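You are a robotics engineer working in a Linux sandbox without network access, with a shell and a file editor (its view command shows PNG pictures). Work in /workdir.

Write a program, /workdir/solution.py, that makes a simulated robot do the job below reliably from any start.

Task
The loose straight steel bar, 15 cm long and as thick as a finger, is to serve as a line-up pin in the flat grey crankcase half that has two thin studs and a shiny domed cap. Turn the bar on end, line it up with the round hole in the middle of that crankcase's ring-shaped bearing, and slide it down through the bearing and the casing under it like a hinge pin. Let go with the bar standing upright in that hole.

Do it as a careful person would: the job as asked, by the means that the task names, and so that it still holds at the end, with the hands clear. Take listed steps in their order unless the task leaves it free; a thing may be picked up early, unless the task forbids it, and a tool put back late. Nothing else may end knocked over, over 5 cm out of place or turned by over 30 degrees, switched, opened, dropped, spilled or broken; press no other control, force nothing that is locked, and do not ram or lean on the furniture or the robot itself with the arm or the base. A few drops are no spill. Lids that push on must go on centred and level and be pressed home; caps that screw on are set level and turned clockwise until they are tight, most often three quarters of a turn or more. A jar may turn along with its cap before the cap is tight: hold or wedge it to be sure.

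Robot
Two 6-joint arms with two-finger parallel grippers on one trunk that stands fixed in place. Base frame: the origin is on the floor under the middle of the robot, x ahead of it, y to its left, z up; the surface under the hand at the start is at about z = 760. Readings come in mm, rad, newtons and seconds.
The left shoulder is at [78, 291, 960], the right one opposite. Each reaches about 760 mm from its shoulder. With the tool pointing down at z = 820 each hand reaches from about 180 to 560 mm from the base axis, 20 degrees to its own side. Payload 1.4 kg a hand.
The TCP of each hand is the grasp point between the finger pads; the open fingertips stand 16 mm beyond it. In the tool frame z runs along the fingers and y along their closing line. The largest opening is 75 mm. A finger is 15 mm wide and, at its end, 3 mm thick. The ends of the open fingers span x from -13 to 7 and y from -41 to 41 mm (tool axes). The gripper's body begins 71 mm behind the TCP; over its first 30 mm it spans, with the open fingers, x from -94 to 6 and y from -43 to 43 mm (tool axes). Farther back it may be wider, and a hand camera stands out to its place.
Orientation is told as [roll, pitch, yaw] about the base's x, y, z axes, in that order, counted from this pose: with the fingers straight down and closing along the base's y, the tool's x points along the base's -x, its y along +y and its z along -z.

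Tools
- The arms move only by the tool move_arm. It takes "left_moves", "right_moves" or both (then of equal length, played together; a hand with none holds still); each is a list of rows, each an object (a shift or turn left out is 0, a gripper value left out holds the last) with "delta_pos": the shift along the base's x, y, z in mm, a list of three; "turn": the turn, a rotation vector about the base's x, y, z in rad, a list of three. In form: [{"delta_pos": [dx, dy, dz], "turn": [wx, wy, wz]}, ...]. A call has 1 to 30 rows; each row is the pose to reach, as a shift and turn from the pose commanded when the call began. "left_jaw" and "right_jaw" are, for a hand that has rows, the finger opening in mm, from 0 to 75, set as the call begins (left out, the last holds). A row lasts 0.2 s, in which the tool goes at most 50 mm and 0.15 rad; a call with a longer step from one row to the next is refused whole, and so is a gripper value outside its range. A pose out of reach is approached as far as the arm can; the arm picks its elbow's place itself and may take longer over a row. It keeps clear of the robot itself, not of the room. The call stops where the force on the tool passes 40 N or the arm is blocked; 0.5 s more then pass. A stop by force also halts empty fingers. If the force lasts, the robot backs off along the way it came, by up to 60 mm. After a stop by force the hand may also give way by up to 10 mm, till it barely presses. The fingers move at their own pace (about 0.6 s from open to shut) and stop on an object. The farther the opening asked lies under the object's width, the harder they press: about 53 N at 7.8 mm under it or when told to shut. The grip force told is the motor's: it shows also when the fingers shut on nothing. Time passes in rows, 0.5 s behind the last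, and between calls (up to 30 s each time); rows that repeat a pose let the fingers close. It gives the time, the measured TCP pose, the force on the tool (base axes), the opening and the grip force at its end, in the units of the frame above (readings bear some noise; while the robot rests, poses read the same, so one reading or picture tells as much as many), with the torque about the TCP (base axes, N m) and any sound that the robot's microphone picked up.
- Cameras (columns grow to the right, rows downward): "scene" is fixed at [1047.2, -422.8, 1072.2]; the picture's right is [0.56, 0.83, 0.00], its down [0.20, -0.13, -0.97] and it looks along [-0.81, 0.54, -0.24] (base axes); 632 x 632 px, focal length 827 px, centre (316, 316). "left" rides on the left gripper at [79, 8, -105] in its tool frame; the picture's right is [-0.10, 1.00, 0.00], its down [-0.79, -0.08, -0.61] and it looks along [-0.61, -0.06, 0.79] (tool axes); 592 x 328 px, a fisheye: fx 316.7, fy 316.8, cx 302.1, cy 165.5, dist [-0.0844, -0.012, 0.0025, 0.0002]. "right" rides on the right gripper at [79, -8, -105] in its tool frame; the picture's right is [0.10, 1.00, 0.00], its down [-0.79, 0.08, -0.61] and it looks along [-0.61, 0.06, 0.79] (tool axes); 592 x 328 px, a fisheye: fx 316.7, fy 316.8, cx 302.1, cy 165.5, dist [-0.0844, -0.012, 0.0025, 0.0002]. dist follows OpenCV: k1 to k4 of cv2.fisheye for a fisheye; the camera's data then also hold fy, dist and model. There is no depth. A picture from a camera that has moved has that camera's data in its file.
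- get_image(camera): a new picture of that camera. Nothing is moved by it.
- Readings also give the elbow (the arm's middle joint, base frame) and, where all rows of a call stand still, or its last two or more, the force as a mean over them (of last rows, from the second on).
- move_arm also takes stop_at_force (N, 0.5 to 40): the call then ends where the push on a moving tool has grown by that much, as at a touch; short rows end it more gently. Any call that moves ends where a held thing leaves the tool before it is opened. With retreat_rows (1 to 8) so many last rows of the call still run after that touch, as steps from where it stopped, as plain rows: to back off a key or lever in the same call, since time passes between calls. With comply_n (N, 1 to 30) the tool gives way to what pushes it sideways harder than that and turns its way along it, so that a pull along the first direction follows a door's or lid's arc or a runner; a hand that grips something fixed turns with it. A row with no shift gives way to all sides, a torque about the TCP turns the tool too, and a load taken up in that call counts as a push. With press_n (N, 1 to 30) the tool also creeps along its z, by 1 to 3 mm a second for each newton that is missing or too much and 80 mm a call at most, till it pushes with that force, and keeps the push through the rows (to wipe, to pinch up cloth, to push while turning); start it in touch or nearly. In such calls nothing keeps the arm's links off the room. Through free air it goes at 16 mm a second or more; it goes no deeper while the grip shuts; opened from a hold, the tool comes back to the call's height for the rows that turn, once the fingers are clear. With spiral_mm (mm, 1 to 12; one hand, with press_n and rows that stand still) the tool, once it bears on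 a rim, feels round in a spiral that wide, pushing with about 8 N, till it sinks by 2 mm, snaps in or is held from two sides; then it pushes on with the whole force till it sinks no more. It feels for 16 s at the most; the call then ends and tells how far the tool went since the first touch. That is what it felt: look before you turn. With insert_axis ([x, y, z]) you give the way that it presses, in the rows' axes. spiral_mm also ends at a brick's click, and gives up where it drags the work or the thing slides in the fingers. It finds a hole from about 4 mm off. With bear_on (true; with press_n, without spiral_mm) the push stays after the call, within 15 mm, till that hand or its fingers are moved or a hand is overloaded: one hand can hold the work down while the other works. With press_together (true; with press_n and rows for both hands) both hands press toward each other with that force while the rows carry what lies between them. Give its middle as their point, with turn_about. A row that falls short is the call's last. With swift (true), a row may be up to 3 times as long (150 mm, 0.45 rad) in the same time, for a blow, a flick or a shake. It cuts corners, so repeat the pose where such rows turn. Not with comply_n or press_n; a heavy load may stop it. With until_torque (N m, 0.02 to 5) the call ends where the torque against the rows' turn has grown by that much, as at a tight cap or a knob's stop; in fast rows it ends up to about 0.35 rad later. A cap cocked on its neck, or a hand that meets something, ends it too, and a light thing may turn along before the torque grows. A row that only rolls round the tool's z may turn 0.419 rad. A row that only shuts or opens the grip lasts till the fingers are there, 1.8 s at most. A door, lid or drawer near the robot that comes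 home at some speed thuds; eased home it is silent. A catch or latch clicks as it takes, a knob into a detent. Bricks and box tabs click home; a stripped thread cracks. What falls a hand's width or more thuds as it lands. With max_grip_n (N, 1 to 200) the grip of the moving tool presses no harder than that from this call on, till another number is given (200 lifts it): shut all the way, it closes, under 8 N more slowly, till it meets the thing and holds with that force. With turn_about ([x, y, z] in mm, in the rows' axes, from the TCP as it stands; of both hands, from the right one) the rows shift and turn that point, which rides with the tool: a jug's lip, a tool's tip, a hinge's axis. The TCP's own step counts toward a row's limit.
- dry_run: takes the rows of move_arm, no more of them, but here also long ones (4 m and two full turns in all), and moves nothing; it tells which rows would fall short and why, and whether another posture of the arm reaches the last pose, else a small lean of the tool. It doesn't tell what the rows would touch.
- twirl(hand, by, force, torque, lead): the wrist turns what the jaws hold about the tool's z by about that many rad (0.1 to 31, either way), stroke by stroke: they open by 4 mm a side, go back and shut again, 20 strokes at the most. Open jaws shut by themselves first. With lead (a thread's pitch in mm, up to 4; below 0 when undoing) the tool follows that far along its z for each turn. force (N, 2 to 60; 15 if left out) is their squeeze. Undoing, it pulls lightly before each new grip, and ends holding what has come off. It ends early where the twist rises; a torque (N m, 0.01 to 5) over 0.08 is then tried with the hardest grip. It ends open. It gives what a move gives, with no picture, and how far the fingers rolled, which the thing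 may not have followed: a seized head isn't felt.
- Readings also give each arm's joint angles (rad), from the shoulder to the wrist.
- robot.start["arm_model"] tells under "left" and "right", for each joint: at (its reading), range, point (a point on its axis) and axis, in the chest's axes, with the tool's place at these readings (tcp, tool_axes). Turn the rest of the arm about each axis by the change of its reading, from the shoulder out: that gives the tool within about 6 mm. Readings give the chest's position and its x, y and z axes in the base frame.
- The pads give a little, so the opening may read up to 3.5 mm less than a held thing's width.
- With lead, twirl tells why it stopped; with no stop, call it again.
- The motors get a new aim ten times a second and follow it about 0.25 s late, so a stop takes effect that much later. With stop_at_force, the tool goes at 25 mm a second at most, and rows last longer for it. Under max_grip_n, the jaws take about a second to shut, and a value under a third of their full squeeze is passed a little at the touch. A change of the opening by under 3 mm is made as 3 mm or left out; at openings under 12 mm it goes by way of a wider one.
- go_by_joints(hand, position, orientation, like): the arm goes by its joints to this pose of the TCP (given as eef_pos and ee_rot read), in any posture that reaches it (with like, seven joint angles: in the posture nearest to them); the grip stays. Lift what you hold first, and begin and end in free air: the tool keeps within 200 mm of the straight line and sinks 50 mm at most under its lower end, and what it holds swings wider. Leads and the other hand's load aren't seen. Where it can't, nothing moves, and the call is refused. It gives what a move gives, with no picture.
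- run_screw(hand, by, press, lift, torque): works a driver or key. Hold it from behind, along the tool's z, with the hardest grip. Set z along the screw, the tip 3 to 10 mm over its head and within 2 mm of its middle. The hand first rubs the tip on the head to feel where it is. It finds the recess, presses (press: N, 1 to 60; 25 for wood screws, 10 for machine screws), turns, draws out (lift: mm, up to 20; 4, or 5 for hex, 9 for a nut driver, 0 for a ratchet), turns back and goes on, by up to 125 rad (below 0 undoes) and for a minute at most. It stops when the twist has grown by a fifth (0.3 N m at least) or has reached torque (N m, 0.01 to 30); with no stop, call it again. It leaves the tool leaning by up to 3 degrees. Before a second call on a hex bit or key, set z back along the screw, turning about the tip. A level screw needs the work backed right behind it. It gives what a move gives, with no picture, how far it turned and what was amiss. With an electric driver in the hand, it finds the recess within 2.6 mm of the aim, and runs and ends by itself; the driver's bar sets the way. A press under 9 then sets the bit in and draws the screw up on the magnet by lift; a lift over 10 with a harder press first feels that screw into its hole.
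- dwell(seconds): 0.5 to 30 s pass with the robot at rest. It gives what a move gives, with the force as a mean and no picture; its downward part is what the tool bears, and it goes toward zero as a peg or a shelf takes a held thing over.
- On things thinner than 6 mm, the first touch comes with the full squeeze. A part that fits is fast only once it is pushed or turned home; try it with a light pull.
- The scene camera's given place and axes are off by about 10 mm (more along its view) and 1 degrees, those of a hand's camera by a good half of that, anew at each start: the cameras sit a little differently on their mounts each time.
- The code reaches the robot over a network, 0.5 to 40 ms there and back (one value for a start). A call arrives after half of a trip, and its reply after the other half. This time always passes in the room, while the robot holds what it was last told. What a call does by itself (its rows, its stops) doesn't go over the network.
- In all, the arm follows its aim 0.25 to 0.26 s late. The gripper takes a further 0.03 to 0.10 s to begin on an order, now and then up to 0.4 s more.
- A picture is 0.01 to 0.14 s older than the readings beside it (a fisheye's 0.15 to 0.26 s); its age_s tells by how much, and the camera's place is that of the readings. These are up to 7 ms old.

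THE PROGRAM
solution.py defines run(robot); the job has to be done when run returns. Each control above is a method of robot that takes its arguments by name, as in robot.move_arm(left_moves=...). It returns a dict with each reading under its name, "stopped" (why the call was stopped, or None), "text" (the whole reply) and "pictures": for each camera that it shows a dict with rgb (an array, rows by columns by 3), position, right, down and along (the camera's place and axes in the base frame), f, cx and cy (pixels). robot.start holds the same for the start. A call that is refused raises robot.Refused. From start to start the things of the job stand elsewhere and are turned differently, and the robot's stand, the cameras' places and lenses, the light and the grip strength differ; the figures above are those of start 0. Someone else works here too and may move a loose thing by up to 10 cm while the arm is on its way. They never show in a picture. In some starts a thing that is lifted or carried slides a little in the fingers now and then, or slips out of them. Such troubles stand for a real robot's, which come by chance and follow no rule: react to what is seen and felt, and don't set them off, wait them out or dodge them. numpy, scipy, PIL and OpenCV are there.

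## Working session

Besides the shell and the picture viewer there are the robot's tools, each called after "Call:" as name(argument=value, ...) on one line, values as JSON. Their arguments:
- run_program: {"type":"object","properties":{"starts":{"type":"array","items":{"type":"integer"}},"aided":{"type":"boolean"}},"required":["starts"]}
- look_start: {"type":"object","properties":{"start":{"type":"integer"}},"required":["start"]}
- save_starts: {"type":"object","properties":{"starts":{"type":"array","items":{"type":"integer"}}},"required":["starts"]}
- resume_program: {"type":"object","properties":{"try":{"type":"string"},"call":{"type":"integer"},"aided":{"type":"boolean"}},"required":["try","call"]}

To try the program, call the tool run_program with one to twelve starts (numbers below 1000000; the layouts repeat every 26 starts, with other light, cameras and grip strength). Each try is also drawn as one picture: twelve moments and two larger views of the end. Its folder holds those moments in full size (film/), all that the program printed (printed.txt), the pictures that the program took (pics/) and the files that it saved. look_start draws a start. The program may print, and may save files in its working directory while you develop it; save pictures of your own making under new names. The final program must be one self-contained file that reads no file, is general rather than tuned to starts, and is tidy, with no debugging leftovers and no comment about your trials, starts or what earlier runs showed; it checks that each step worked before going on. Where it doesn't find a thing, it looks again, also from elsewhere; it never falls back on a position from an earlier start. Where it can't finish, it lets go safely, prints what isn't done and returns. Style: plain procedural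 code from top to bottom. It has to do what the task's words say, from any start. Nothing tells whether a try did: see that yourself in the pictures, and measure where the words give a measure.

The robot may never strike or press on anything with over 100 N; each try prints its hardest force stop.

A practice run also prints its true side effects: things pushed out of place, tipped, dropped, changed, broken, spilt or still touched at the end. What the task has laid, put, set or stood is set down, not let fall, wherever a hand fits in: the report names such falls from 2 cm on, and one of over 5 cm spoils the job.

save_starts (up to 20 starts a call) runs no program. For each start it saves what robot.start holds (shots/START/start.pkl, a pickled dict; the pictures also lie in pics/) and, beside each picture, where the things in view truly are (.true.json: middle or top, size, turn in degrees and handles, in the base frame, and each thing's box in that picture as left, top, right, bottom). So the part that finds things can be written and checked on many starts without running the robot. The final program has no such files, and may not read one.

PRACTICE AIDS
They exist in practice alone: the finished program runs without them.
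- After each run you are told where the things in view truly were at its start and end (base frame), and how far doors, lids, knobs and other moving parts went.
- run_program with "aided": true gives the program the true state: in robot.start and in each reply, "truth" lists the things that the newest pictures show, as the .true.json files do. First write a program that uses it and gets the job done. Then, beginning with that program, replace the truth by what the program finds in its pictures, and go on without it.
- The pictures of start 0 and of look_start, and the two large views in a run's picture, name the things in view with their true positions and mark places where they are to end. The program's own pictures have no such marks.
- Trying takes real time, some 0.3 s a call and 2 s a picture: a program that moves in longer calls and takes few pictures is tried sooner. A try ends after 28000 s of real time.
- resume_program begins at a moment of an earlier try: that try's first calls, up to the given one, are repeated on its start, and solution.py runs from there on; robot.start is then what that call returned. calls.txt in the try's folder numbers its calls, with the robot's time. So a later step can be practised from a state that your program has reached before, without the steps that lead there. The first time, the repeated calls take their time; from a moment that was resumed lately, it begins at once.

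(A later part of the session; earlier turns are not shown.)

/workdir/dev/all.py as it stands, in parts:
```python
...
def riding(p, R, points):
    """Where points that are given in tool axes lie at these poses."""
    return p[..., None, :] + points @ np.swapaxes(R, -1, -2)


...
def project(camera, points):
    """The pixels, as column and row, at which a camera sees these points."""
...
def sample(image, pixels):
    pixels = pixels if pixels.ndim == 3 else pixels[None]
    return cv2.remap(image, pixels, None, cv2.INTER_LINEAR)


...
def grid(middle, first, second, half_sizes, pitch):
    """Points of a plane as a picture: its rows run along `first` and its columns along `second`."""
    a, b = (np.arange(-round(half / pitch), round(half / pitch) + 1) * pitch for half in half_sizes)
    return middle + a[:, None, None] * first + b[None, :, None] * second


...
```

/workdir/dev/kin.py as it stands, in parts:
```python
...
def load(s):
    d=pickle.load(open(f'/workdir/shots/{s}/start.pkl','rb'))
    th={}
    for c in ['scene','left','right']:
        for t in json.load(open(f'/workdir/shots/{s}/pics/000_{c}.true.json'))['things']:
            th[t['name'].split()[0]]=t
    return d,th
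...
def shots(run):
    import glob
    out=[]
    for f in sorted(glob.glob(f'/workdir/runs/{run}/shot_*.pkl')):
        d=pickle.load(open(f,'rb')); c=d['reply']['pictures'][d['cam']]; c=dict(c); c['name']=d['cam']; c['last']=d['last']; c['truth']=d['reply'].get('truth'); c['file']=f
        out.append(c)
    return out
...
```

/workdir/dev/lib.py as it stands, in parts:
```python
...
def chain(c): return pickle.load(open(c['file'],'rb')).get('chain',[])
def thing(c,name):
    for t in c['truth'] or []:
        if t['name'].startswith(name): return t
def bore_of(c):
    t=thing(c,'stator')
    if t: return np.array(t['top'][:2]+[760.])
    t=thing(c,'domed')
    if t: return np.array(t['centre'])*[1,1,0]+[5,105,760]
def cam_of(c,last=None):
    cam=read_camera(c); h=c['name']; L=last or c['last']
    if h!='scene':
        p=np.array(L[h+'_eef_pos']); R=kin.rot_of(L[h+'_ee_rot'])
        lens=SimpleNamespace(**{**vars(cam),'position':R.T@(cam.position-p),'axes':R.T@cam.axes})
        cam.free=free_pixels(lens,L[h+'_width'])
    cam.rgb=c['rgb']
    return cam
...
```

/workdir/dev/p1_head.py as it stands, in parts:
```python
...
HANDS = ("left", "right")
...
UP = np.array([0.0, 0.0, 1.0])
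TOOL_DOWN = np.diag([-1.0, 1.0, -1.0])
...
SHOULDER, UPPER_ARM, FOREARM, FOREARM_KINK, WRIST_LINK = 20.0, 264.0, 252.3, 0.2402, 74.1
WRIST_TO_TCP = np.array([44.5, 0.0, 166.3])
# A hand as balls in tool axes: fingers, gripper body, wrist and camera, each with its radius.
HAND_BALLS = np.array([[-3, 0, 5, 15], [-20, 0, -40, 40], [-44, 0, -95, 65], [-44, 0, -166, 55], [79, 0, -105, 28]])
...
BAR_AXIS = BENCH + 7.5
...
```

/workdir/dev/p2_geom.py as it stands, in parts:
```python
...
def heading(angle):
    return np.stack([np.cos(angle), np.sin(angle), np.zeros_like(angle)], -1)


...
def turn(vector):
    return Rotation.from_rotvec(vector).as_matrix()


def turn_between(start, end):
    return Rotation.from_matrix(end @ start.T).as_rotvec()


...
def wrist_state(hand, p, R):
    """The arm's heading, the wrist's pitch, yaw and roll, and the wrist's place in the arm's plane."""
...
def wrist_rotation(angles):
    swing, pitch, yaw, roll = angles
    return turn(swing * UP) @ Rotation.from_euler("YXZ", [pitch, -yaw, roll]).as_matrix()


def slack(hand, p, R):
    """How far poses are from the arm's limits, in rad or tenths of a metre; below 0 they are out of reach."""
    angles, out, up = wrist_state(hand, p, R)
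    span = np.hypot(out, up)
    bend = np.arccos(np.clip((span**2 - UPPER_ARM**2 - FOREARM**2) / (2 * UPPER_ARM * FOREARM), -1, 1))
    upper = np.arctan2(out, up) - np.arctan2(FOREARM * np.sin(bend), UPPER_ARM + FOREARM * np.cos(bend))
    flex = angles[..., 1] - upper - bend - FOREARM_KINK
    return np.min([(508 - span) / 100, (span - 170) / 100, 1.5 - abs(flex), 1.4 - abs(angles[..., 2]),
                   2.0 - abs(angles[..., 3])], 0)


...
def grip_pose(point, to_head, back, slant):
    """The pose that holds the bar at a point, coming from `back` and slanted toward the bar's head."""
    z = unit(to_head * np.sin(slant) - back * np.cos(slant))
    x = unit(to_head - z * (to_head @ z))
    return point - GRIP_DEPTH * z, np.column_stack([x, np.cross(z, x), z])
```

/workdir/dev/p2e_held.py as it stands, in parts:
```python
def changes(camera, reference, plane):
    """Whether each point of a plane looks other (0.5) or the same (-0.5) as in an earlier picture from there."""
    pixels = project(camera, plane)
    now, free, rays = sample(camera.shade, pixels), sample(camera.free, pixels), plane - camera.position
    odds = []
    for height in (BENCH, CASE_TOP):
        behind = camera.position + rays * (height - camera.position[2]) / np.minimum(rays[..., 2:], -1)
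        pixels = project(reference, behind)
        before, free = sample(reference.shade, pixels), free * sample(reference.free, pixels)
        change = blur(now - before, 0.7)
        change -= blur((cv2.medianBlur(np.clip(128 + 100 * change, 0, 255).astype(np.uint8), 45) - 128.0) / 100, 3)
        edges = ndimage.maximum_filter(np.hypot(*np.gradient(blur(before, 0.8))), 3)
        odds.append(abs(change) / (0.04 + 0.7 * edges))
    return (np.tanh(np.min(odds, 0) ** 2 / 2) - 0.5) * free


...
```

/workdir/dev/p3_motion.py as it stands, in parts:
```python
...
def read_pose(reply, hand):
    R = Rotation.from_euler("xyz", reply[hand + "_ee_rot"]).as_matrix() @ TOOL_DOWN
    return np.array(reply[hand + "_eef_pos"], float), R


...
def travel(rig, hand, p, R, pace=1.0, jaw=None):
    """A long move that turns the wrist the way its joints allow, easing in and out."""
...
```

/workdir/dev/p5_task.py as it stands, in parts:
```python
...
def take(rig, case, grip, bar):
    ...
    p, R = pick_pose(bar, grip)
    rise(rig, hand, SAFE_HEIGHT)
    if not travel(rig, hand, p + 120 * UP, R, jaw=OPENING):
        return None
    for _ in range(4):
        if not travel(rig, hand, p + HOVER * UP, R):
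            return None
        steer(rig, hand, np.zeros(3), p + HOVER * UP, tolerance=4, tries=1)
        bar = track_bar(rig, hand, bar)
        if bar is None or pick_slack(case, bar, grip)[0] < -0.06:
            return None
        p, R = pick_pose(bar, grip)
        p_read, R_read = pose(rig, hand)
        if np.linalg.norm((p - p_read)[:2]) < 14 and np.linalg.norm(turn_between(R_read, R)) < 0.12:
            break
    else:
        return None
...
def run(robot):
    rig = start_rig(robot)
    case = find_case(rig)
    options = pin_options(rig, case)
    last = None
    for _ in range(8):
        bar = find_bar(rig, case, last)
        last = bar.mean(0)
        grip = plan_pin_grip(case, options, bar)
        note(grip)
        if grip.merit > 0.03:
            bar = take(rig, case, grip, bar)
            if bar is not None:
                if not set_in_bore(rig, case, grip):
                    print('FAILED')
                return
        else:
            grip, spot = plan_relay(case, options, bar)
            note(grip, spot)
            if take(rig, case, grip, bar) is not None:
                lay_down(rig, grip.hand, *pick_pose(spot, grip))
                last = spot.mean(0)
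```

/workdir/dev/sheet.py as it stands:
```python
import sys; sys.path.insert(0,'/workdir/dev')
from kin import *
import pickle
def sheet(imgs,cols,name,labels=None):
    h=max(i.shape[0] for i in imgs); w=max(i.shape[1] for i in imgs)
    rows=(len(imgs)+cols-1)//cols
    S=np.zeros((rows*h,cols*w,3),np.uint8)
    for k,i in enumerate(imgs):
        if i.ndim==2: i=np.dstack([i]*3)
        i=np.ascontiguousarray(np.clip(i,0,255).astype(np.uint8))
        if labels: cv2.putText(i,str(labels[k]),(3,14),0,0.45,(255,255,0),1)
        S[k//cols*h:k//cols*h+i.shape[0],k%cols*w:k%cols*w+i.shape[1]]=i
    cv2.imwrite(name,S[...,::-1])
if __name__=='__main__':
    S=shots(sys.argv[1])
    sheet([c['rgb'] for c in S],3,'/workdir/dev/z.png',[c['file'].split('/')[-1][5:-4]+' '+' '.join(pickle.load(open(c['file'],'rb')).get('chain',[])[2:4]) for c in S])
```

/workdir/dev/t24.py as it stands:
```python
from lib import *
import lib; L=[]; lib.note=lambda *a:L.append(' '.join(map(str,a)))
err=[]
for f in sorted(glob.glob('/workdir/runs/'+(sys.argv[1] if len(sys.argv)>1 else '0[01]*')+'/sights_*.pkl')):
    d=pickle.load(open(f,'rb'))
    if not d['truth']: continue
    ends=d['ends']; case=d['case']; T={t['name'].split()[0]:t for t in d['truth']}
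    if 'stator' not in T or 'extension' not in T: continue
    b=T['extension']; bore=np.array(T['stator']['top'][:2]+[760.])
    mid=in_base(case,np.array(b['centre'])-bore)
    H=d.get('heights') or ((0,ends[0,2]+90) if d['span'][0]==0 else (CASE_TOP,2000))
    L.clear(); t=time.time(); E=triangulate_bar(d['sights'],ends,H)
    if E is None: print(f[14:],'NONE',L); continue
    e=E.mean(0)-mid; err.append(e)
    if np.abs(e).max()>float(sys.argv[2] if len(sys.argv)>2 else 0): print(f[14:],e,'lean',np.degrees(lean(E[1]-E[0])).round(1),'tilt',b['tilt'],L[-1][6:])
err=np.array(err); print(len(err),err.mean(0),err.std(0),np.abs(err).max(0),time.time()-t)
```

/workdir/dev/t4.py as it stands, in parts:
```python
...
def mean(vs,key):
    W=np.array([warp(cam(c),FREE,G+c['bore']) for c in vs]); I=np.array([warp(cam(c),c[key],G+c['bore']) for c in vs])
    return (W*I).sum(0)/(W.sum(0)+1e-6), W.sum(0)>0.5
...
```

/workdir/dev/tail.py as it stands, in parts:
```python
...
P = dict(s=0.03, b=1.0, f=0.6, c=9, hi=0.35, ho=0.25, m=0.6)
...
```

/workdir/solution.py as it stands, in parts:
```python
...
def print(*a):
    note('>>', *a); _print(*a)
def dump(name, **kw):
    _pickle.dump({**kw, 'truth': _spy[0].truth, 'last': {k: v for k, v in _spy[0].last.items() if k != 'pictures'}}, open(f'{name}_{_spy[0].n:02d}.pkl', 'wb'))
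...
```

View /workdir/dev/z.png

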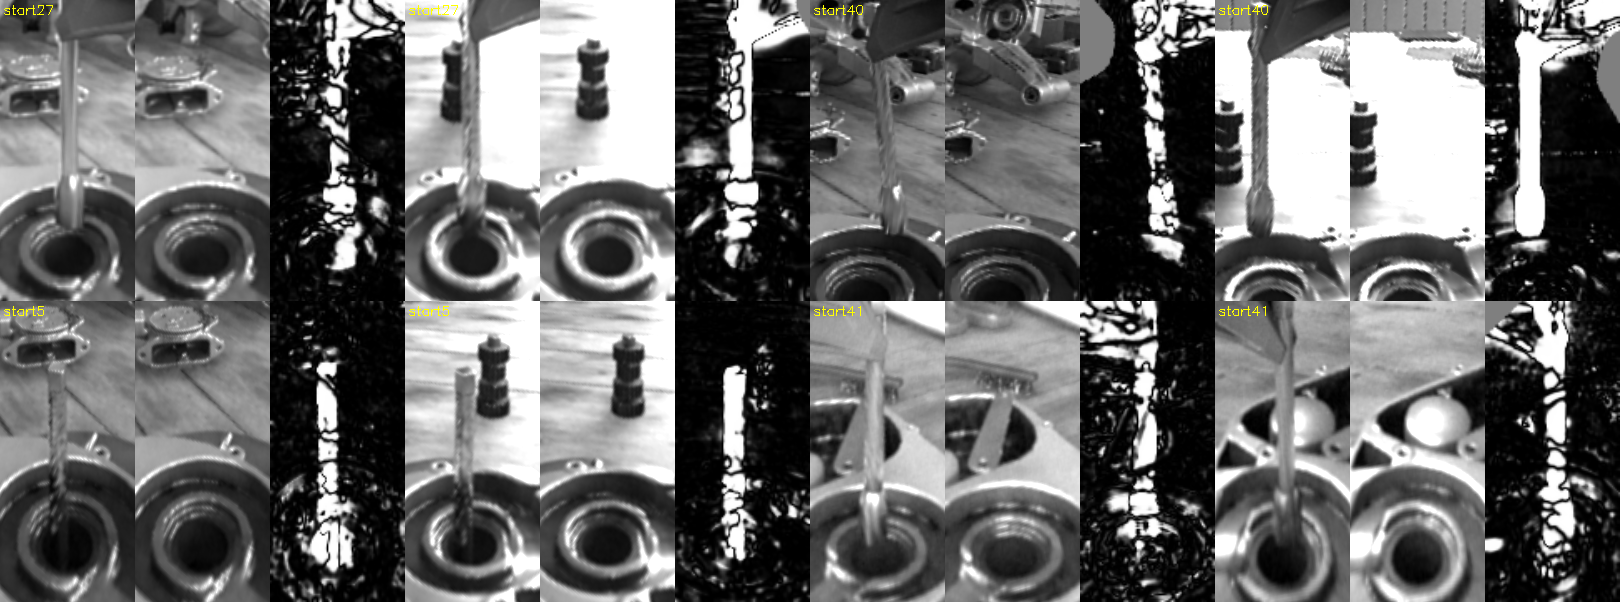

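```bash
cd /workdir/dev; sed -n '/leaning 3.5/,$p' ../runs/010_start41/log.txt | grep -v '^fit\|^tri 50' | cut -c1-130 | awk '{print}' | head -52
python3 - <<'E'
s=open('/workdir/dev/p2e_held.py').read()
s=s.replace('''        odds.append(abs(change) / (0.04 + 0.7 * edges))''','''        shadow = (change < 0) * np.clip(np.median(now[free > 0.9]) - P['d0'] - now, 0, 1) if free.any() else 0
        odds.append(abs(change) / (0.04 + 0.7 * edges + P['d1'] * shadow))''')
open('/workdir/dev/p2e_held.py','w').write(s)
s=open('/workdir/dev/t24.py').read().replace("err=[]","err=[]; P.update(d0=0.1,d1=0.5); P.update(eval('dict(%s)'%(sys.argv[3] if len(sys.argv)>3 else '')))")
open('/workdir/dev/t24.py','w').write(s)
E
for p in d0=0.1,d1=0.5 d0=0,d1=1.0 d0=-0.2,d1=0.4; do python3 t24.py '0[01]*' 5.5 $p; done
```

```text
>> over the bore: 4.2 mm off its middle, leaning 3.5 degrees
  | 78 127.8 r 2 d[-0.0, 2.5, -8.7] 3.4 p[700.5, -112.4, 946.0] F[0.6, -1.8, 0.8] w10.2 51.3  
  | 79 128.7 r 2 d[-3.0, 3.5, -12.3] 0.8 p[696.5, -108.8, 931.5] F[-2.0, -1.4, 0.2] w10.2 51.0  
  | 80 129.7 r 2 d[1.1, -0.1, 2.2] 0.0 p[696.8, -108.8, 931.1] F[-6.5, -1.5, 0.2] w10.2 51.5  
  | 81 130.6 r 2 d[1.1, -0.0, 2.6] 0.0 p[697.4, -108.4, 933.5] F[-5.6, -2.3, -0.6] w10.2 50.8  
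  # shot 16 left ['measure_bar', 'line_up', 'set_in_bore'] [([706.0, -110.0, 887.0], 142.0, 92, [811.0, 962.0])]
  | 83 135.1 l 19 d[165.3, -34.6, 126.3] 62.1 p[726.1, 6.3, 1037.1] F[-9.5, 1.4, -0.1] w0.0 35.5  
  # shot 17 left ['measure_bar', 'line_up', 'set_in_bore'] [([706.0, -110.0, 887.0], 142.0, 92, [811.0, 962.0])]
tri 12 [0.51 0.52] 0.8 [ 710.17 -114.93  830.46] [-0.6   1.16]
>> over the bore: 4.1 mm off its middle, leaning 1.3 degrees
  | 85 136.6 r 2 d[-0.2, 1.8, -2.2] 1.3 p[697.3, -107.8, 931.0] F[-6.3, -2.1, -0.6] w10.2 51.0  
  | 86 137.6 r 2 d[-0.1, 1.2, 0.3] 0.5 p[697.7, -106.3, 931.5] F[-6.6, -2.7, -0.9] w10.2 50.9  
  | 87 138.5 r 2 d[-0.4, 0.0, -14.0] 0.0 p[699.3, -105.9, 922.4] F[2.7, 0.8, 1.5] w10.2 50.8  
  | 88 139.4 r 2 d[-1.4, -0.2, -14.0] 0.0 p[697.4, -106.6, 907.1] F[0.4, 0.0, 1.6] w10.2 51.5  
  | 89 140.3 r 2 d[0.0, 0.3, -14.0] 0.0 p[697.9, -106.1, 893.5] F[-2.0, -1.7, 2.3] w10.2 50.8  
  | 90 141.3 r 2 d[-0.4, -0.1, -14.0] 0.0 p[699.1, -105.8, 881.9] F[0.5, -0.4, 2.3] w10.2 51.4  
  | 91 142.2 r 2 d[-1.4, -0.3, -10.7] 0.0 p[700.2, -105.1, 881.1] F[-0.4, -1.0, 2.0] w10.2 51.2  
>> rest 18.19255762555713 1.7548010790869755
  | 92 143.8 r 5 d[-6.1, -2.1, 76.8] 0.0 p[689.3, -107.4, 926.8] F[0.7, -0.5, -4.9] w10.2 51.4  
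  | 93 144.9 r 3 d[9.0, 1.2, 31.6] 0.0 p[696.9, -106.5, 953.5] F[-1.5, -0.1, -3.1] w10.2 51.1  
  | 94 145.8 r 2 d[3.1, 0.9, 5.0] 0.0 p[700.5, -105.1, 965.2] F[-1.2, 0.0, -1.7] w10.2 50.8  
  | 95 146.7 r 2 d[-1.6, -1.0, -6.8] 0.0 p[700.7, -105.7, 964.1] F[4.4, 2.8, -0.3] w10.2 50.8  
  # shot 18 left ['measure_bar', 'line_up', 'set_in_bore'] [([708.0, -105.0, 916.0], 153.0, 91, [841.0, 992.0])]
  | 97 151.2 l 19 d[-165.3, 34.6, -126.3] 62.1 p[564.2, 40.7, 901.4] F[3.2, -2.5, -1.2] w0.0 36.0  
  # shot 19 left ['measure_bar', 'line_up', 'set_in_bore'] [([708.0, -105.0, 916.0], 153.0, 91, [841.0, 992.0])]
tri 12 [0.66 0.62] 0.8 [ 711.62 -111.51  841.21] [0.75 0.21]
>> over the bore: 2.8 mm off its middle, leaning 0.8 degrees
  | 99 152.8 r 2 d[-4.4, 0.0, -13.4] 0.8 p[694.1, -106.2, 942.7] F[4.4, 0.8, -1.9] w10.2 50.6  
  | 100 153.8 r 2 d[2.2, 0.6, 7.9] 1.4 p[697.3, -105.8, 948.3] F[7.7, 1.9, -1.5] w10.2 50.4  
  | 101 154.7 r 2 d[-1.6, -0.2, 2.4] 0.0 p[696.7, -105.7, 951.4] F[5.6, 0.9, -2.1] w10.2 50.8  
  | 102 155.6 r 2 d[-0.9, -0.3, -14.0] 0.0 p[695.2, -106.2, 944.6] F[4.1, 1.2, -0.5] w10.2 50.6  
  | 103 156.6 r 2 d[-0.5, -0.1, -14.0] 0.0 p[695.4, -105.7, 942.9] F[1.7, 0.1, 0.7] w10.2 50.8  
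  | 104 157.5 r 2 d[0.0, 0.0, -14.0] 0.0 p[694.3, -105.8, 929.6] F[-0.5, 0.6, 1.3] w10.2 50.3  
  | 105 158.4 r 2 d[-1.4, -0.8, -14.0] 0.0 p[693.4, -106.8, 915.6] F[0.6, 0.2, 2.2] w10.2 51.4  
  | 106 159.3 r 2 d[-0.9, -0.2, -14.0] 0.0 p[692.1, -107.1, 901.5] F[0.6, -0.3, 0.2] w10.2 50.8  
  | 107 160.3 r 2 d[0.1, 0.1, -11.2] 0.0 p[692.1, -107.2, 889.8] F[1.7, 0.6, 0.6] w10.2 50.5  
  | 108 161.0 r 1 d[-0.1, 0.1, -4.0] 0.0 p[692.0, -107.5, 885.7] F[-4.6, -1.6, 0.8] w10.2 50.5  
  | 109 161.7 r 1 d[0.1, 0.2, -4.0] 0.0 p[692.0, -106.9, 881.5] F[-1.6, -0.9, 2.8] w10.2 51.1  
  | 110 162.5 r 1 d[0.1, -0.1, -4.0] 0.0 p[693.3, -106.3, 881.3] F[0.8, 0.4, 1.2] w10.2 51.0  
  | 111 163.2 r 1 d[0.0, 0.0, -4.0] 0.0 p[694.6, -106.0, 881.1] F[-0.1, -0.2, 1.5] w10.2 50.8  
  | 112 163.9 r 1 d[0.0, 0.0, -4.0] 0.0 p[695.5, -105.4, 880.4] F[-7.7, -1.9, 2.8] w10.2 51.2  
>> rest -1.4558010997782276 3.638520323075086
  | 113 166.5 r 5 d[0.0, 0.0, 0.0] 0.0 p[695.4, -106.0, 881.1] F[-0.3, -0.1, 0.4] w55.0 0.0  
  | 114 168.4 r 7 d[-76.8, -22.4, 35.0] 0.0 p[619.2, -128.9, 900.4] F[4.0, 1.1, -1.6] w55.0 0.1  
  | 115 172.8 r 19 d[-328.1, -222.5, 41.7] 78.5 p[288.4, -349.6, 948.3] F[-1.8, 2.1, -1.7] w55.0 0.2  
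  # shot 20 left ['measure_bar', 'set_in_bore', 'run'] [([712.0, -106.0, 835.0], -159.0, 92, [759.0, 910.0])]
  | 117 177.3 l 19 d[165.3, -34.6, 126.3] 62.1 p[726.4, 6.1, 1037.0] F[-9.8, 2.2, -0.4] w0.0 36.0  
  # shot 21 left ['measure_bar', 'set_in_bore', 'run'] [([712.0, -106.0, 835.0], -159.0, 92, [759.0, 910.0])]
tri 12 [0.52 0.67] 3.5 [ 714.79 -111.87  759.82] [0. 0.]
>> final [[  5.95  -0.85  -0.18] [  5.95  -0.85 149.82]]
  | 119 184.5 l 30 d[-437.9, 343.0, -79.7] 174.8 p[292.7, 349.0, 949.8] F[3.1, 0.7, 1.4] w0.0 35.8  
  | 120 185.4 l 2 d[0.0, 0.0, 0.0] 0.0 p[292.7, 348.9, 949.8] F[3.3, 0.1, 1.2] w0.0 36.3  
009_start5/sights_17.pkl [-1.9 -2.6  8. ] lean 0.0 tilt 92 [0.4 0.4] [ 1 -8] 0 [0. 0.]
46 [-0.6 -2.  -0.1] [1.2 1.8 2.3] [3.6 5.1 8. ] 0.6029667854309082
009_start5/sights_17.pkl [-1.9 -2.6  8. ] lean 0.0 tilt 92 [0.3 0.3] [9 0] 8 [0. 0.]
010_start27/sights_18.pkl [ 0.6 -3.1  6.5] lean 1.8 tilt 91 [0.3 0.5] [-8  4] -3 [-0.2 -1.8]
010_start27/sights_20.pkl [ 0.6 -2.9  6.4] lean 1.8 tilt 91 [0.5 0.3] [ 4 -6] -3 [-0.2 -1.8]
46 [-0.5 -1.9  0.4] [1.1 1.6 2.4] [3.  4.4 8. ] 0.5976781845092773
46 [-0.5 -1.8 -0.3] [1.1 1.7 1.7] [3.5 4.6 3.9] 0.6086487770080566
```

```bash
cd /workdir/dev; python3 - <<'E'
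s=open('/workdir/dev/p2e_held.py').read()
s=s.replace("np.clip(np.median(now[free > 0.9]) - P['d0'] - now, 0, 1) if free.any() else 0","np.clip(np.median(now) + 0.2 - now, 0, 1)").replace("P['d1'] * shadow","0.4 * shadow")
open('/workdir/dev/p2e_held.py','w').write(s)
E
python3 t24.py '0[01]*' 5.5
cp ../solution.py /tmp/sol_backup.py
cat p1_head.py p2_geom.py p2b_see.py p3_motion.py > ../solution.py
cat >> ../solution.py <<'E'
import pickle, re
DEBUG=False
def run(robot):
    rig = SimpleNamespace(robot=robot, now=robot.start, aim={})
    for hand in HANDS: rig.aim[hand] = read_pose(robot.start, hand)
    travel(rig,'right',np.array([200.,-520,950]),turn(-0.9*UP)@TOOL_DOWN)
    travel(rig,'left',np.array([380.,100,950]),TOOL_DOWN)
    out=[]; rng=np.random.default_rng(0); p0,R0=rig.aim['left']
    while len(out)<260:
        pt=np.array([rng.uniform(190,340),rng.uniform(-150,330),BAR_AXIS]); h=heading(np.array(rng.uniform(-np.pi,np.pi)))
        p,R=grip_pose(pt,h,UP,rng.choice([0,0.35,0.35]))
        zs=np.arange(150,-1,-25)
        if slack('left',p+np.outer(zs,UP),np.array([R]*len(zs))).min()<0.0 or (p-R@WRIST_TO_TCP)[0]>265: continue
        a0,a1=wrist_state('left',p0,R0)[0],wrist_state('left',p+150*UP,R)[0]
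        path=[(p0+(p+150*UP-p0)*k,wrist_rotation(a0+(a1-a0)*k)) for k in (0.33,0.66)]+[(p+z*UP,R) for z in zs]
        try: t=robot.dry_run(left_moves=[{"delta_pos":(q-p0).tolist(),"turn":turn_between(R0,Q).tolist()} for q,Q in path])['text']
        except robot.Refused as e: t='REFUSED '+str(e)
        out.append((p,R,t))
    pickle.dump(out,open('probe.pkl','wb'))
    for o in out[:4]: print(o[2][:500])
E
```

```text
46 [-0.6 -2.  -0.4] [1.1 1.7 1.7] [3.7 5.2 3.9] 0.604236364364624
```

Call:
run_program(starts=[35], aided=true)

```text
start 35: the program ran to its end; ended at 14 s after 262 calls; force stops 0; side effects: none; picture: runs/011_start35/film.png
truly, at the start (base frame, mm): extension bar middle [315.0, 61.0, 769.0], turned -142.0 degrees; stator seat on the outer side of the flywheel side top [607.0, -107.0, 777.0], turned -90.0 degrees; domed hub cap middle [602.0, -212.0, 798.0], turned -90.0 degrees; flywheel side crankcase middle [580.0, -150.0, 789.0], turned -90.0 degrees; steel strap middle [677.0, -219.0, 819.0], turned -45.0 degrees; gear cluster middle [630.0, 150.0, 805.0], turned -90.0 degrees
truly, at the end (base frame, mm): extension bar middle [315.0, 61.0, 769.0], turned -142.0 degrees; stator seat on the outer side of the flywheel side top [607.0, -107.0, 777.0], turned -90.0 degrees; gear cluster middle [630.0, 150.0, 805.0], turned -90.0 degrees; flywheel side crankcase middle [580.0, -150.0, 789.0], turned -90.0 degrees; domed hub cap middle [602.0, -212.0, 798.0], turned -90.0 degrees
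left hand would fall short: row 6, 7, 8, 9 (row 6: the arm would meet the robot's body; short by 3.0 mm and 0.0 rad; no clear posture reaches the last pose from here)
every row is in reach
left hand would fall short: row 6, 7, 8, 9 (row 6: the arm would meet the robot's body; short by 22.0 mm and 0.0 rad; no clear posture reaches the last pose from here; it does with the tool turned by [-0.209, 0.157, 0.0] rad about the base axes)
every row is in reach
```

```bash
cd /workdir/dev; cat > t25.py <<'E'
from lib import *
import re, matplotlib; matplotlib.use('Agg'); import matplotlib.pyplot as plt
out=pickle.load(open('/workdir/runs/011_start35/probe.pkl','rb'))
from collections import Counter
print(Counter(re.sub(r'[-\d.]+','#',o[2])[:110].replace('#, ','') for o in out).most_common(6))
fig,ax=plt.subplots(1,2,figsize=(13,6))
for p,R,t in out:
    W=p-R@WRIST_TO_TCP
    m=re.search(r'fall short: row (\d+)',t)
    if t.startswith('every'): ax[0].plot(W[1],W[0],'g.')
    elif m and 'body' in t:
        k=int(m.group(1)); z=W[2]+150-25*(k-3); ax[0].plot(W[1],W[0],'rx'); ax[0].text(W[1],W[0],str(int(z))[-3:],fontsize=6); ax[1].plot(W[0],z,'rx')
    else: ax[0].plot(W[1],W[0],'b+')
ax[0].grid(); ax[1].grid(); plt.tight_layout(); plt.savefig('z.png',dpi=80)
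E
python3 t25.py
```

```text
Traceback (most recent call last):
  File "/workdir/dev/t25.py", line 2, in <module>
    import re, matplotlib; matplotlib.use('Agg'); import matplotlib.pyplot as plt
    ^^^^^^^^^^^^^^^^^^^^^
ModuleNotFoundError: No module named 'matplotlib'
```

View /workdir/dev/z.png

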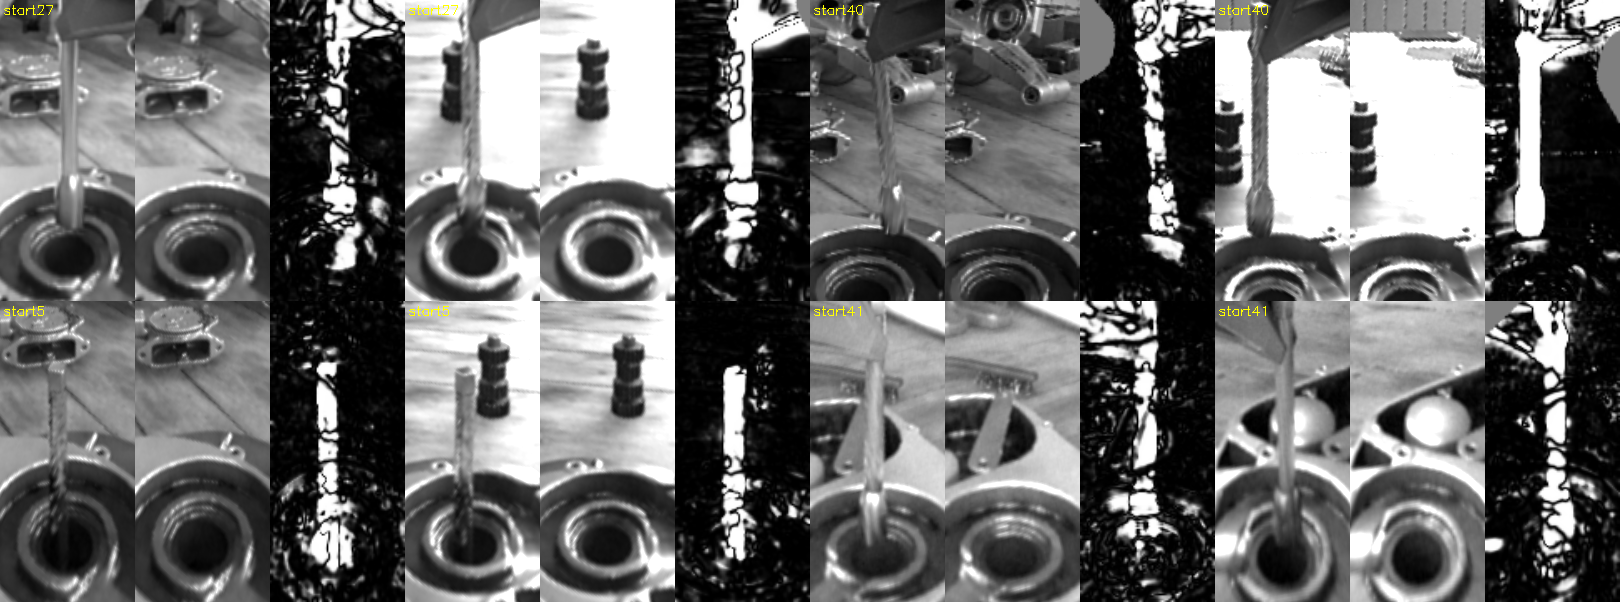

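```bash
cd /workdir/dev; cat > t25.py <<'E'
from lib import *
import re
out=pickle.load(open('/workdir/runs/011_start35/probe.pkl','rb'))
rows=[]
for p,R,t in out:
    W=p-R@WRIST_TO_TCP; a=wrist_state('left',p,R)[0]
    m=re.search(r'fall short: row (\d+)',t)
    rows.append((W[0],W[1],np.degrees(a[0]),np.degrees(a[1]), W[2]+150-25*(int(m.group(1))-3) if m else 0, 'body' in t, bool(m)))
r=np.array(rows); print('other',(r[:,6]>r[:,5]).sum())
for y0 in range(-200,400,60):
    k=(r[:,1]>=y0)&(r[:,1]<y0+60); b=r[k&(r[:,5]>0)]; g=r[k&(r[:,6]==0)]
    print(y0,'bad x',np.sort(b[:,0])[-5:].round(),'z',b[np.argsort(b[:,0])][-5:,4].round(),'good x',np.sort(g[:,0])[:5].round())
E
python3 t25.py
```

```text
other 7
-200 bad x [162. 169.] z [1020.  969.] good x [206. 213. 236.]
-140 bad x [203. 208. 224. 235. 236.] z [1020. 1020.  944.  970.  945.] good x [229. 232. 234. 235. 241.]
-80 bad x [223. 223. 228. 236. 236.] z [ 970. 1020.  969.  995.  970.] good x [235. 236. 250. 250. 256.]
-20 bad x [221. 227. 230. 237. 250.] z [ 969. 1020.  995.  970.  994.] good x [195. 216. 223. 224. 235.]
40 bad x [240. 251. 258. 258. 259.] z [994. 944. 994. 994. 994.] good x [234. 241. 242. 247. 247.]
100 bad x [231. 237. 244. 249. 258.] z [995. 919. 994. 944. 994.] good x [204. 237. 241. 245. 248.]
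160 bad x [231. 234. 235. 236. 242.] z [944. 994. 944. 994. 945.] good x [232. 233. 235. 237. 237.]
220 bad x [256.] z [944.] good x [244. 263. 263.]
280 bad x [244. 249. 250. 251.] z [1045. 1070.  969. 1070.] good x [248. 255. 256. 257. 261.]
340 bad x [215. 246.] z [969. 969.] good x [239. 241. 245. 246. 253.]
```

```bash
cd /workdir/dev; cat > t25.py <<'E'
from lib import *
import re
out=pickle.load(open('/workdir/runs/011_start35/probe.pkl','rb'))
rows=[]
for p,R,t in out:
    m=re.search(r'fall short: row (\d+)',t)
    if m and 'body' not in t: print(t[:150]); continue
    a,o,u=wrist_state('left',p,R); W=p-R@WRIST_TO_TCP
    J=W-74.1*(heading(a[0])*np.sin(a[1])+UP*np.cos(a[1]))
    B=riding(p,R,HAND_BALLS[:,:3])
    rows.append((bool(m),W[0],W[1],J[0],*B[:,0],np.degrees(a[0]),np.degrees(a[1]),np.degrees(a[3])))
r=np.array(rows)
print('bad, Wx Wy Jx balls(5) swing pitch roll')
b=r[r[:,0]>0]; print(b[np.argsort(-b[:,1])][:22].round())
g=r[r[:,0]==0]; print(g[np.argsort(g[:,1])][:14].round())
E
python3 t25.py
```

```text
left hand would fall short: row 3, 4, 5, 6, 7, 8, 9 (row 3: joint 6 at its end (1 is at the shoulder); short by 37.0 mm and 2.007 rad; no clear postur
left hand would fall short: row 3, 4, 5, 6, 7, 8, 9 (row 3: joint 6 at its end (1 is at the shoulder); short by 30.0 mm and 1.92 rad; another posture 
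left hand would fall short: row 3, 4, 5, 6, 7, 8, 9 (row 3: joint 6 at its end (1 is at the shoulder); short by 34.0 mm and 1.955 rad; no clear postur
left hand would fall short: row 3, 4, 5, 6, 7, 8, 9 (row 3: joint 6 at its end (1 is at the shoulder); short by 37.0 mm and 2.007 rad; no clear postur
left hand would fall short: row 3, 4, 5, 6, 7, 8, 9 (row 3: joint 6 at its end (1 is at the shoulder); short by 36.0 mm and 1.902 rad; no clear postur
left hand would fall short: row 3, 4, 5, 6, 7, 8, 9 (row 3: joint 6 at its end (1 is at the shoulder); short by 30.0 mm and 1.937 rad; no clear postur
left hand would fall short: row 3, 4, 5, 6, 7, 8, 9 (row 3: joint 6 at its end (1 is at the shoulder); short by 32.0 mm and 1.972 rad; no clear postur
bad, Wx Wy Jx balls(5) swing pitch roll
[[   1.  259.   94.  256.  202.  220.  244.  259.  179.  -46.  176. -101.]
 [   1.  258.   78.  275.  202.  220.  244.  258.  180.  -48.  200.    6.]
 [   1.  258.   69.  274.  205.  222.  244.  258.  184.  -49.  200.    7.]
 [   1.  258.  105.  276.  195.  215.  242.  258.  169.  -45.  200.    5.]
 [   1.  256.  225.  274.  212.  226.  245.  256.  195.  -21.  195.   41.]
 [   1.  251.   92.  267.  216.  227.  242.  251.  202.  -47.  199.   20.]
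 [   1.  251.  332.  251.  210.  226.  250.  250.  128.   10.  180.    2.]
 [   1.  250.    7.  264.  199.  216.  237.  250.  179.  -57.  200.    1.]
 [   1.  250.  323.  264.  208.  221.  239.  249.  191.    7.  191.  -56.]
 [   1.  249.  291.  249.  208.  225.  249.  249.  126.   -3.  180.   -6.]
 [   1.  249.  137.  266.  212.  224.  239.  249.  197.  -41.  198.   25.]
 [   1.  247.  408.  266.  205.  219.  237.  247.  188.   30.  197.  -33.]
 [   1.  246.  394.  264.  210.  222.  237.  246.  195.   27.  195.  -40.]
 [   1.  244.  281.  244.  205.  221.  244.  244.  128.   -6.  180.   14.]
 [   1.  244.  109.  237.  206.  218.  234.  244.  191.  -46.  172. -115.]
 [   1.  242.  213.  242.  266.  256.  242.  242.  313.  -26.  180.  100.]
 [   1.  240.   52.  255.  202.  214.  230.  240.  186.  -54.  200.   12.]
 [   1.  237.  142.  253.  221.  227.  233.  237.  215.  -42.  196.   37.]
 [   1.  237.   53.  237.  208.  220.  237.  237.  149.  -54.  180.  -10.]
 [   1.  237.    0.  237.  270.  256.  237.  237.  334.  -59.  180.   82.]
 [   1.  236.  -21.  236.  200.  215.  236.  236.  129.  -61.  180.  -91.]
 [   1.  236.  -93.  236.  227.  231.  236.  236.  210.  -66.  180.   12.]]
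[[   0.  195.   17.  192.  291.  260.  219.  195.  329.  -64.  175.  106.]
 [   0.  204.  110.  198.  299.  268.  228.  205.  337.  -53.  172.  114.]
 [   0.  206. -141.  205.  302.  271.  231.  207.  341.  -72.  177.   98.]
 [   0.  213. -150.  212.  309.  278.  238.  214.  347.  -71.  178.   97.]
 [   0.  216.    7.  217.  299.  272.  237.  216.  332.  -62.  181.   86.]
 [   0.  223.   -7.  219.  320.  289.  248.  224.  359.  -62.  173.  111.]
 [   0.  224.   20.  227.  292.  270.  241.  224.  320.  -60.  185.   74.]
 [   0.  229.  -97.  235.  275.  260.  240.  229.  293.  -67.  193.   49.]
 [   0.  232. -137.  232.  271.  255.  232.  232.  349.  -69.  180.   93.]
 [   0.  232.  199.  231.  285.  268.  246.  233.  306.  -30.  179.   92.]
 [   0.  233.  181.  237.  273.  260.  243.  234.  288.  -35.  184.   78.]
 [   0.  234.   65.  247.  226.  229.  232.  234.  223.  -54.  197.   30.]
 [   0.  234. -136.  234.  273.  257.  235.  235.  349.  -68.  180.   91.]
 [   0.  235.  161.  249.  226.  229.  232.  235.  222.  -39.  194.   44.]]
```

```bash
cd /workdir/dev; cat > t25.py <<'E'
from lib import *
import re
out=pickle.load(open('/workdir/runs/011_start35/probe.pkl','rb'))
for z0 in (860,900,930,960):
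  good=[];bad=[]
  for p,R,t in out:
    m=re.search(r'fall short: row (\d+)',t)
    if m and 'body' not in t: continue
    k=int(m.group(1)) if m else 10
    for row in range(3,min(k+1,10)):
        B=riding(p+(150-25*(row-3))*UP,R,HAND_BALLS[:,:3])
        g=(np.hypot(B[:,0],np.maximum(B[:,2]-z0,0))-HAND_BALLS[:,3]).min()
        if row==k: bad.append(g)
        elif row==9: good.append(g)
  print(z0,'bad top',np.sort(bad)[-8:],'good low',np.percentile(good,[0,10,25,50,75]))
E
python3 t25.py
```

```text
860 bad top [177.6 177.7 178.4 178.7 179.9 181.3 181.5 183.2] good low [ 86.3 112.6 161.6 179.9 193.5]
900 bad top [170.8 170.9 171.8 171.9 172.4 173.2 176.1 176.9] good low [ 83.8 110.6 155.2 179.2 191.1]
930 bad top [168.8 168.9 169.4 170.  170.8 172.4 174.1 176.9] good low [ 83.8 110.6 155.  179.2 190.9]
960 bad top [168.4 168.7 169.4 169.6 170.8 172.4 174.1 176.9] good low [ 83.8 110.6 155.  179.2 190.9]
```

```bash
cd /workdir/dev; python3 - <<'E'
s=open('p2_geom.py').read()
s=s.replace('''    return np.min([(508 - span) / 100, (span - 170) / 100, 1.5 - abs(flex), 1.4 - abs(angles[..., 2]),
                   2.0 - abs(angles[..., 3])], 0)''','''    balls = riding(p, R, HAND_BALLS[:, :3])
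    trunk = np.hypot(balls[..., 0], np.maximum(balls[..., 2] - TRUNK_HEIGHT, 0)) - HAND_BALLS[:, 3] - TRUNK_RADIUS
    return np.min([(508 - span) / 100, (span - 170) / 100, trunk.min(-1) / 100, 1.5 - abs(flex),
                   1.4 - abs(angles[..., 2]), 2.0 - abs(angles[..., 3])], 0)''')
open('p2_geom.py','w').write(s)
s=open('p1_head.py').read()
s=s.replace("WRIST_TO_TCP = np","TRUNK_HEIGHT, TRUNK_RADIUS = 930.0, 176.0\nWRIST_TO_TCP = np")
open('p1_head.py','w').write(s)
E
cat > mkdata2.py <<'E'
from lib import *
out=[]
for run in sorted(glob.glob('/workdir/runs/*')):
    if run.split('/')[-1]<'009': continue
    S=kin.shots(run.split('/')[-1]); bore=None
    for c in S:
        if bore is None: bore=bore_of(c)
    for c in S:
        ch=chain(c); b=thing(c,'ext')
        kind='hover' if 'track_bar' in ch else 'close' if 'inspect' in ch else 'search' if 'find_bar' in ch else 'case' if 'find_case' in ch else None
        if kind is None or b is None or c['name']=='scene': continue
        cam=cam_of(c); del cam.rgb
        cam.shade=cam.shade.astype(np.float16); cam.free=cam.free.astype(np.uint8)
        out.append(dict(kind=kind,cam=cam,rgb=c['rgb'],name=c['file'][14:-4].replace('_start','s').replace('/shot',''),mid=np.array(b['centre'])*[1,1,0]+BAR_AXIS*UP,ang=np.radians(b['yaw']+180),bore=bore))
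pickle.dump(out,open('bench2.pkl','wb'))
from collections import Counter; print(Counter(o['kind'] for o in out))
E
python3 mkdata2.py
cat >> lib.py <<'E'
def bench(*kinds):
    D=[d for d in pickle.load(open('/workdir/dev/bench2.pkl','rb')) if d['kind'] in kinds]
    for d in D: d['cam'].shade=d['cam'].shade.astype(np.float32); d['cam'].free=d['cam'].free.astype(np.float32)
    return D
E
cat > t26.py <<'E'
from lib import *
imgs=[];lab=[];seen=set()
for d in bench(sys.argv[1]):
    key=(d['name'][:6],tuple(d['mid']))
    if key in seen: continue
    seen.add(key)
    px=project(d['cam'],grid(d['mid'],heading(d['ang']+np.pi/2),heading(d['ang']),(45,115),0.7))
    imgs.append(sample(d['rgb'],px)*(0.5+0.5*sample(d['cam'].free,px))[...,None]*1.15); lab.append(d['name'])
sheet(imgs,5,'z.png',lab)
E
python3 t26.py close
```

```text
Counter({'search': 68, 'close': 40, 'hover': 40, 'case': 14})
```

View /workdir/dev/z.png

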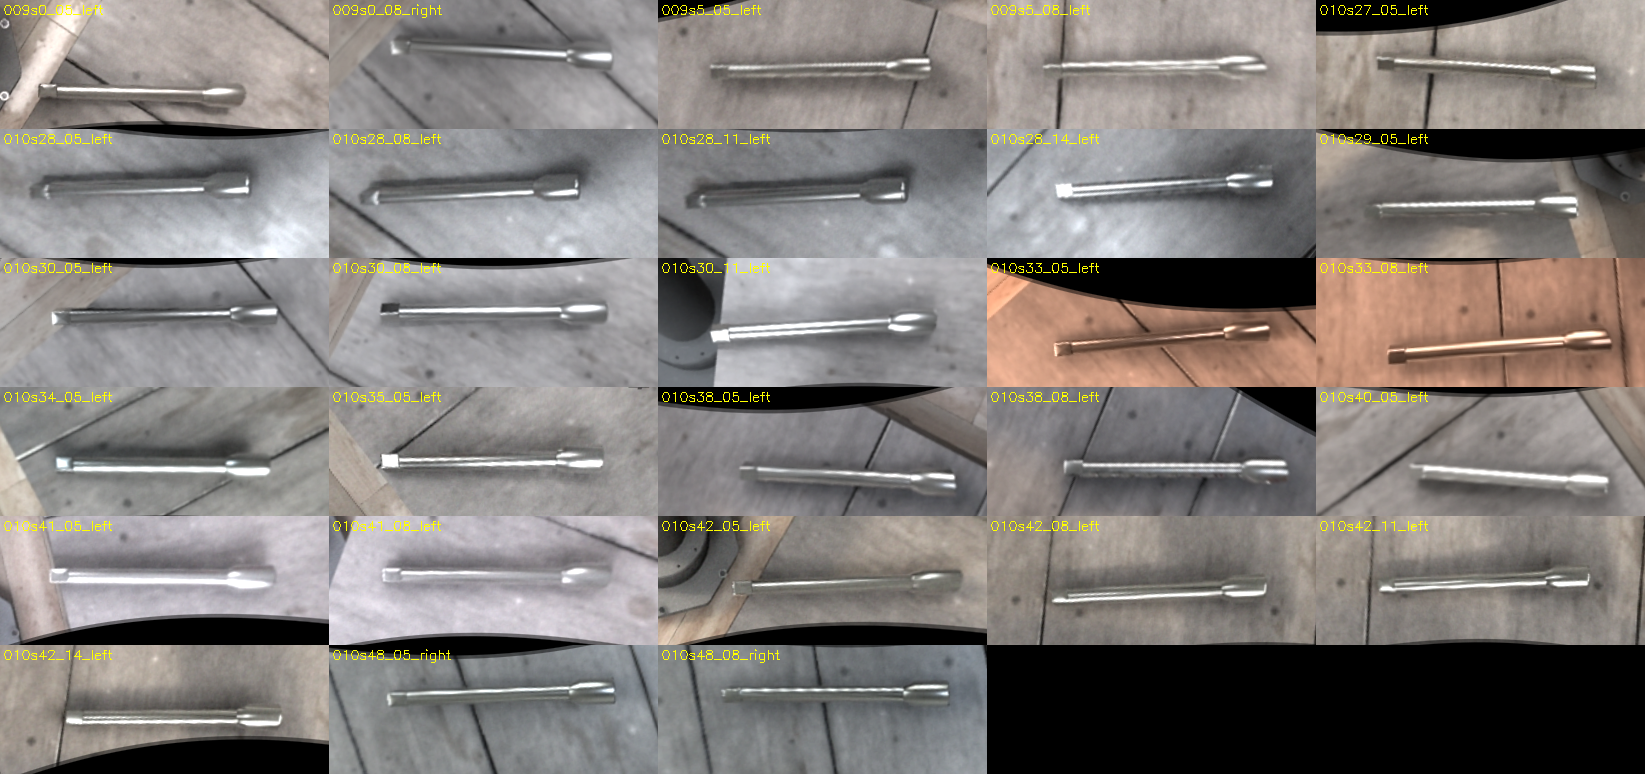

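```bash
cd /workdir/dev; sed -i 's/(45,115),0.7/(45,115),float(sys.argv[2])/; s/sheet(imgs,5,.z.png.,lab)/sheet(imgs,int(sys.argv[3]),sys.argv[4],lab)/' t26.py; python3 t26.py hover 0.9 6 z.png; cat > t27.py <<'E'
from lib import *
imgs=[];lab=[];n=0
for d in bench('search','case'):
    ends=d['mid']+np.outer(np.linspace(-75,75,9),heading(d['ang']))
    vis=sample(d['cam'].free,project(d['cam'],ends)).mean()
    if vis<0.5: continue
    n+=1
    if n%2: continue
    px=project(d['cam'],grid(d['mid'],heading(d['ang']+np.pi/2),heading(d['ang']),(60,130),1.2))
    imgs.append(sample(d['rgb'],px)*(0.5+0.5*sample(d['cam'].free,px))[...,None]*1.15); lab.append(d['name'])
sheet(imgs,7,'z2.png',lab)
E
python3 t27.py
```

```text
(no output)
```

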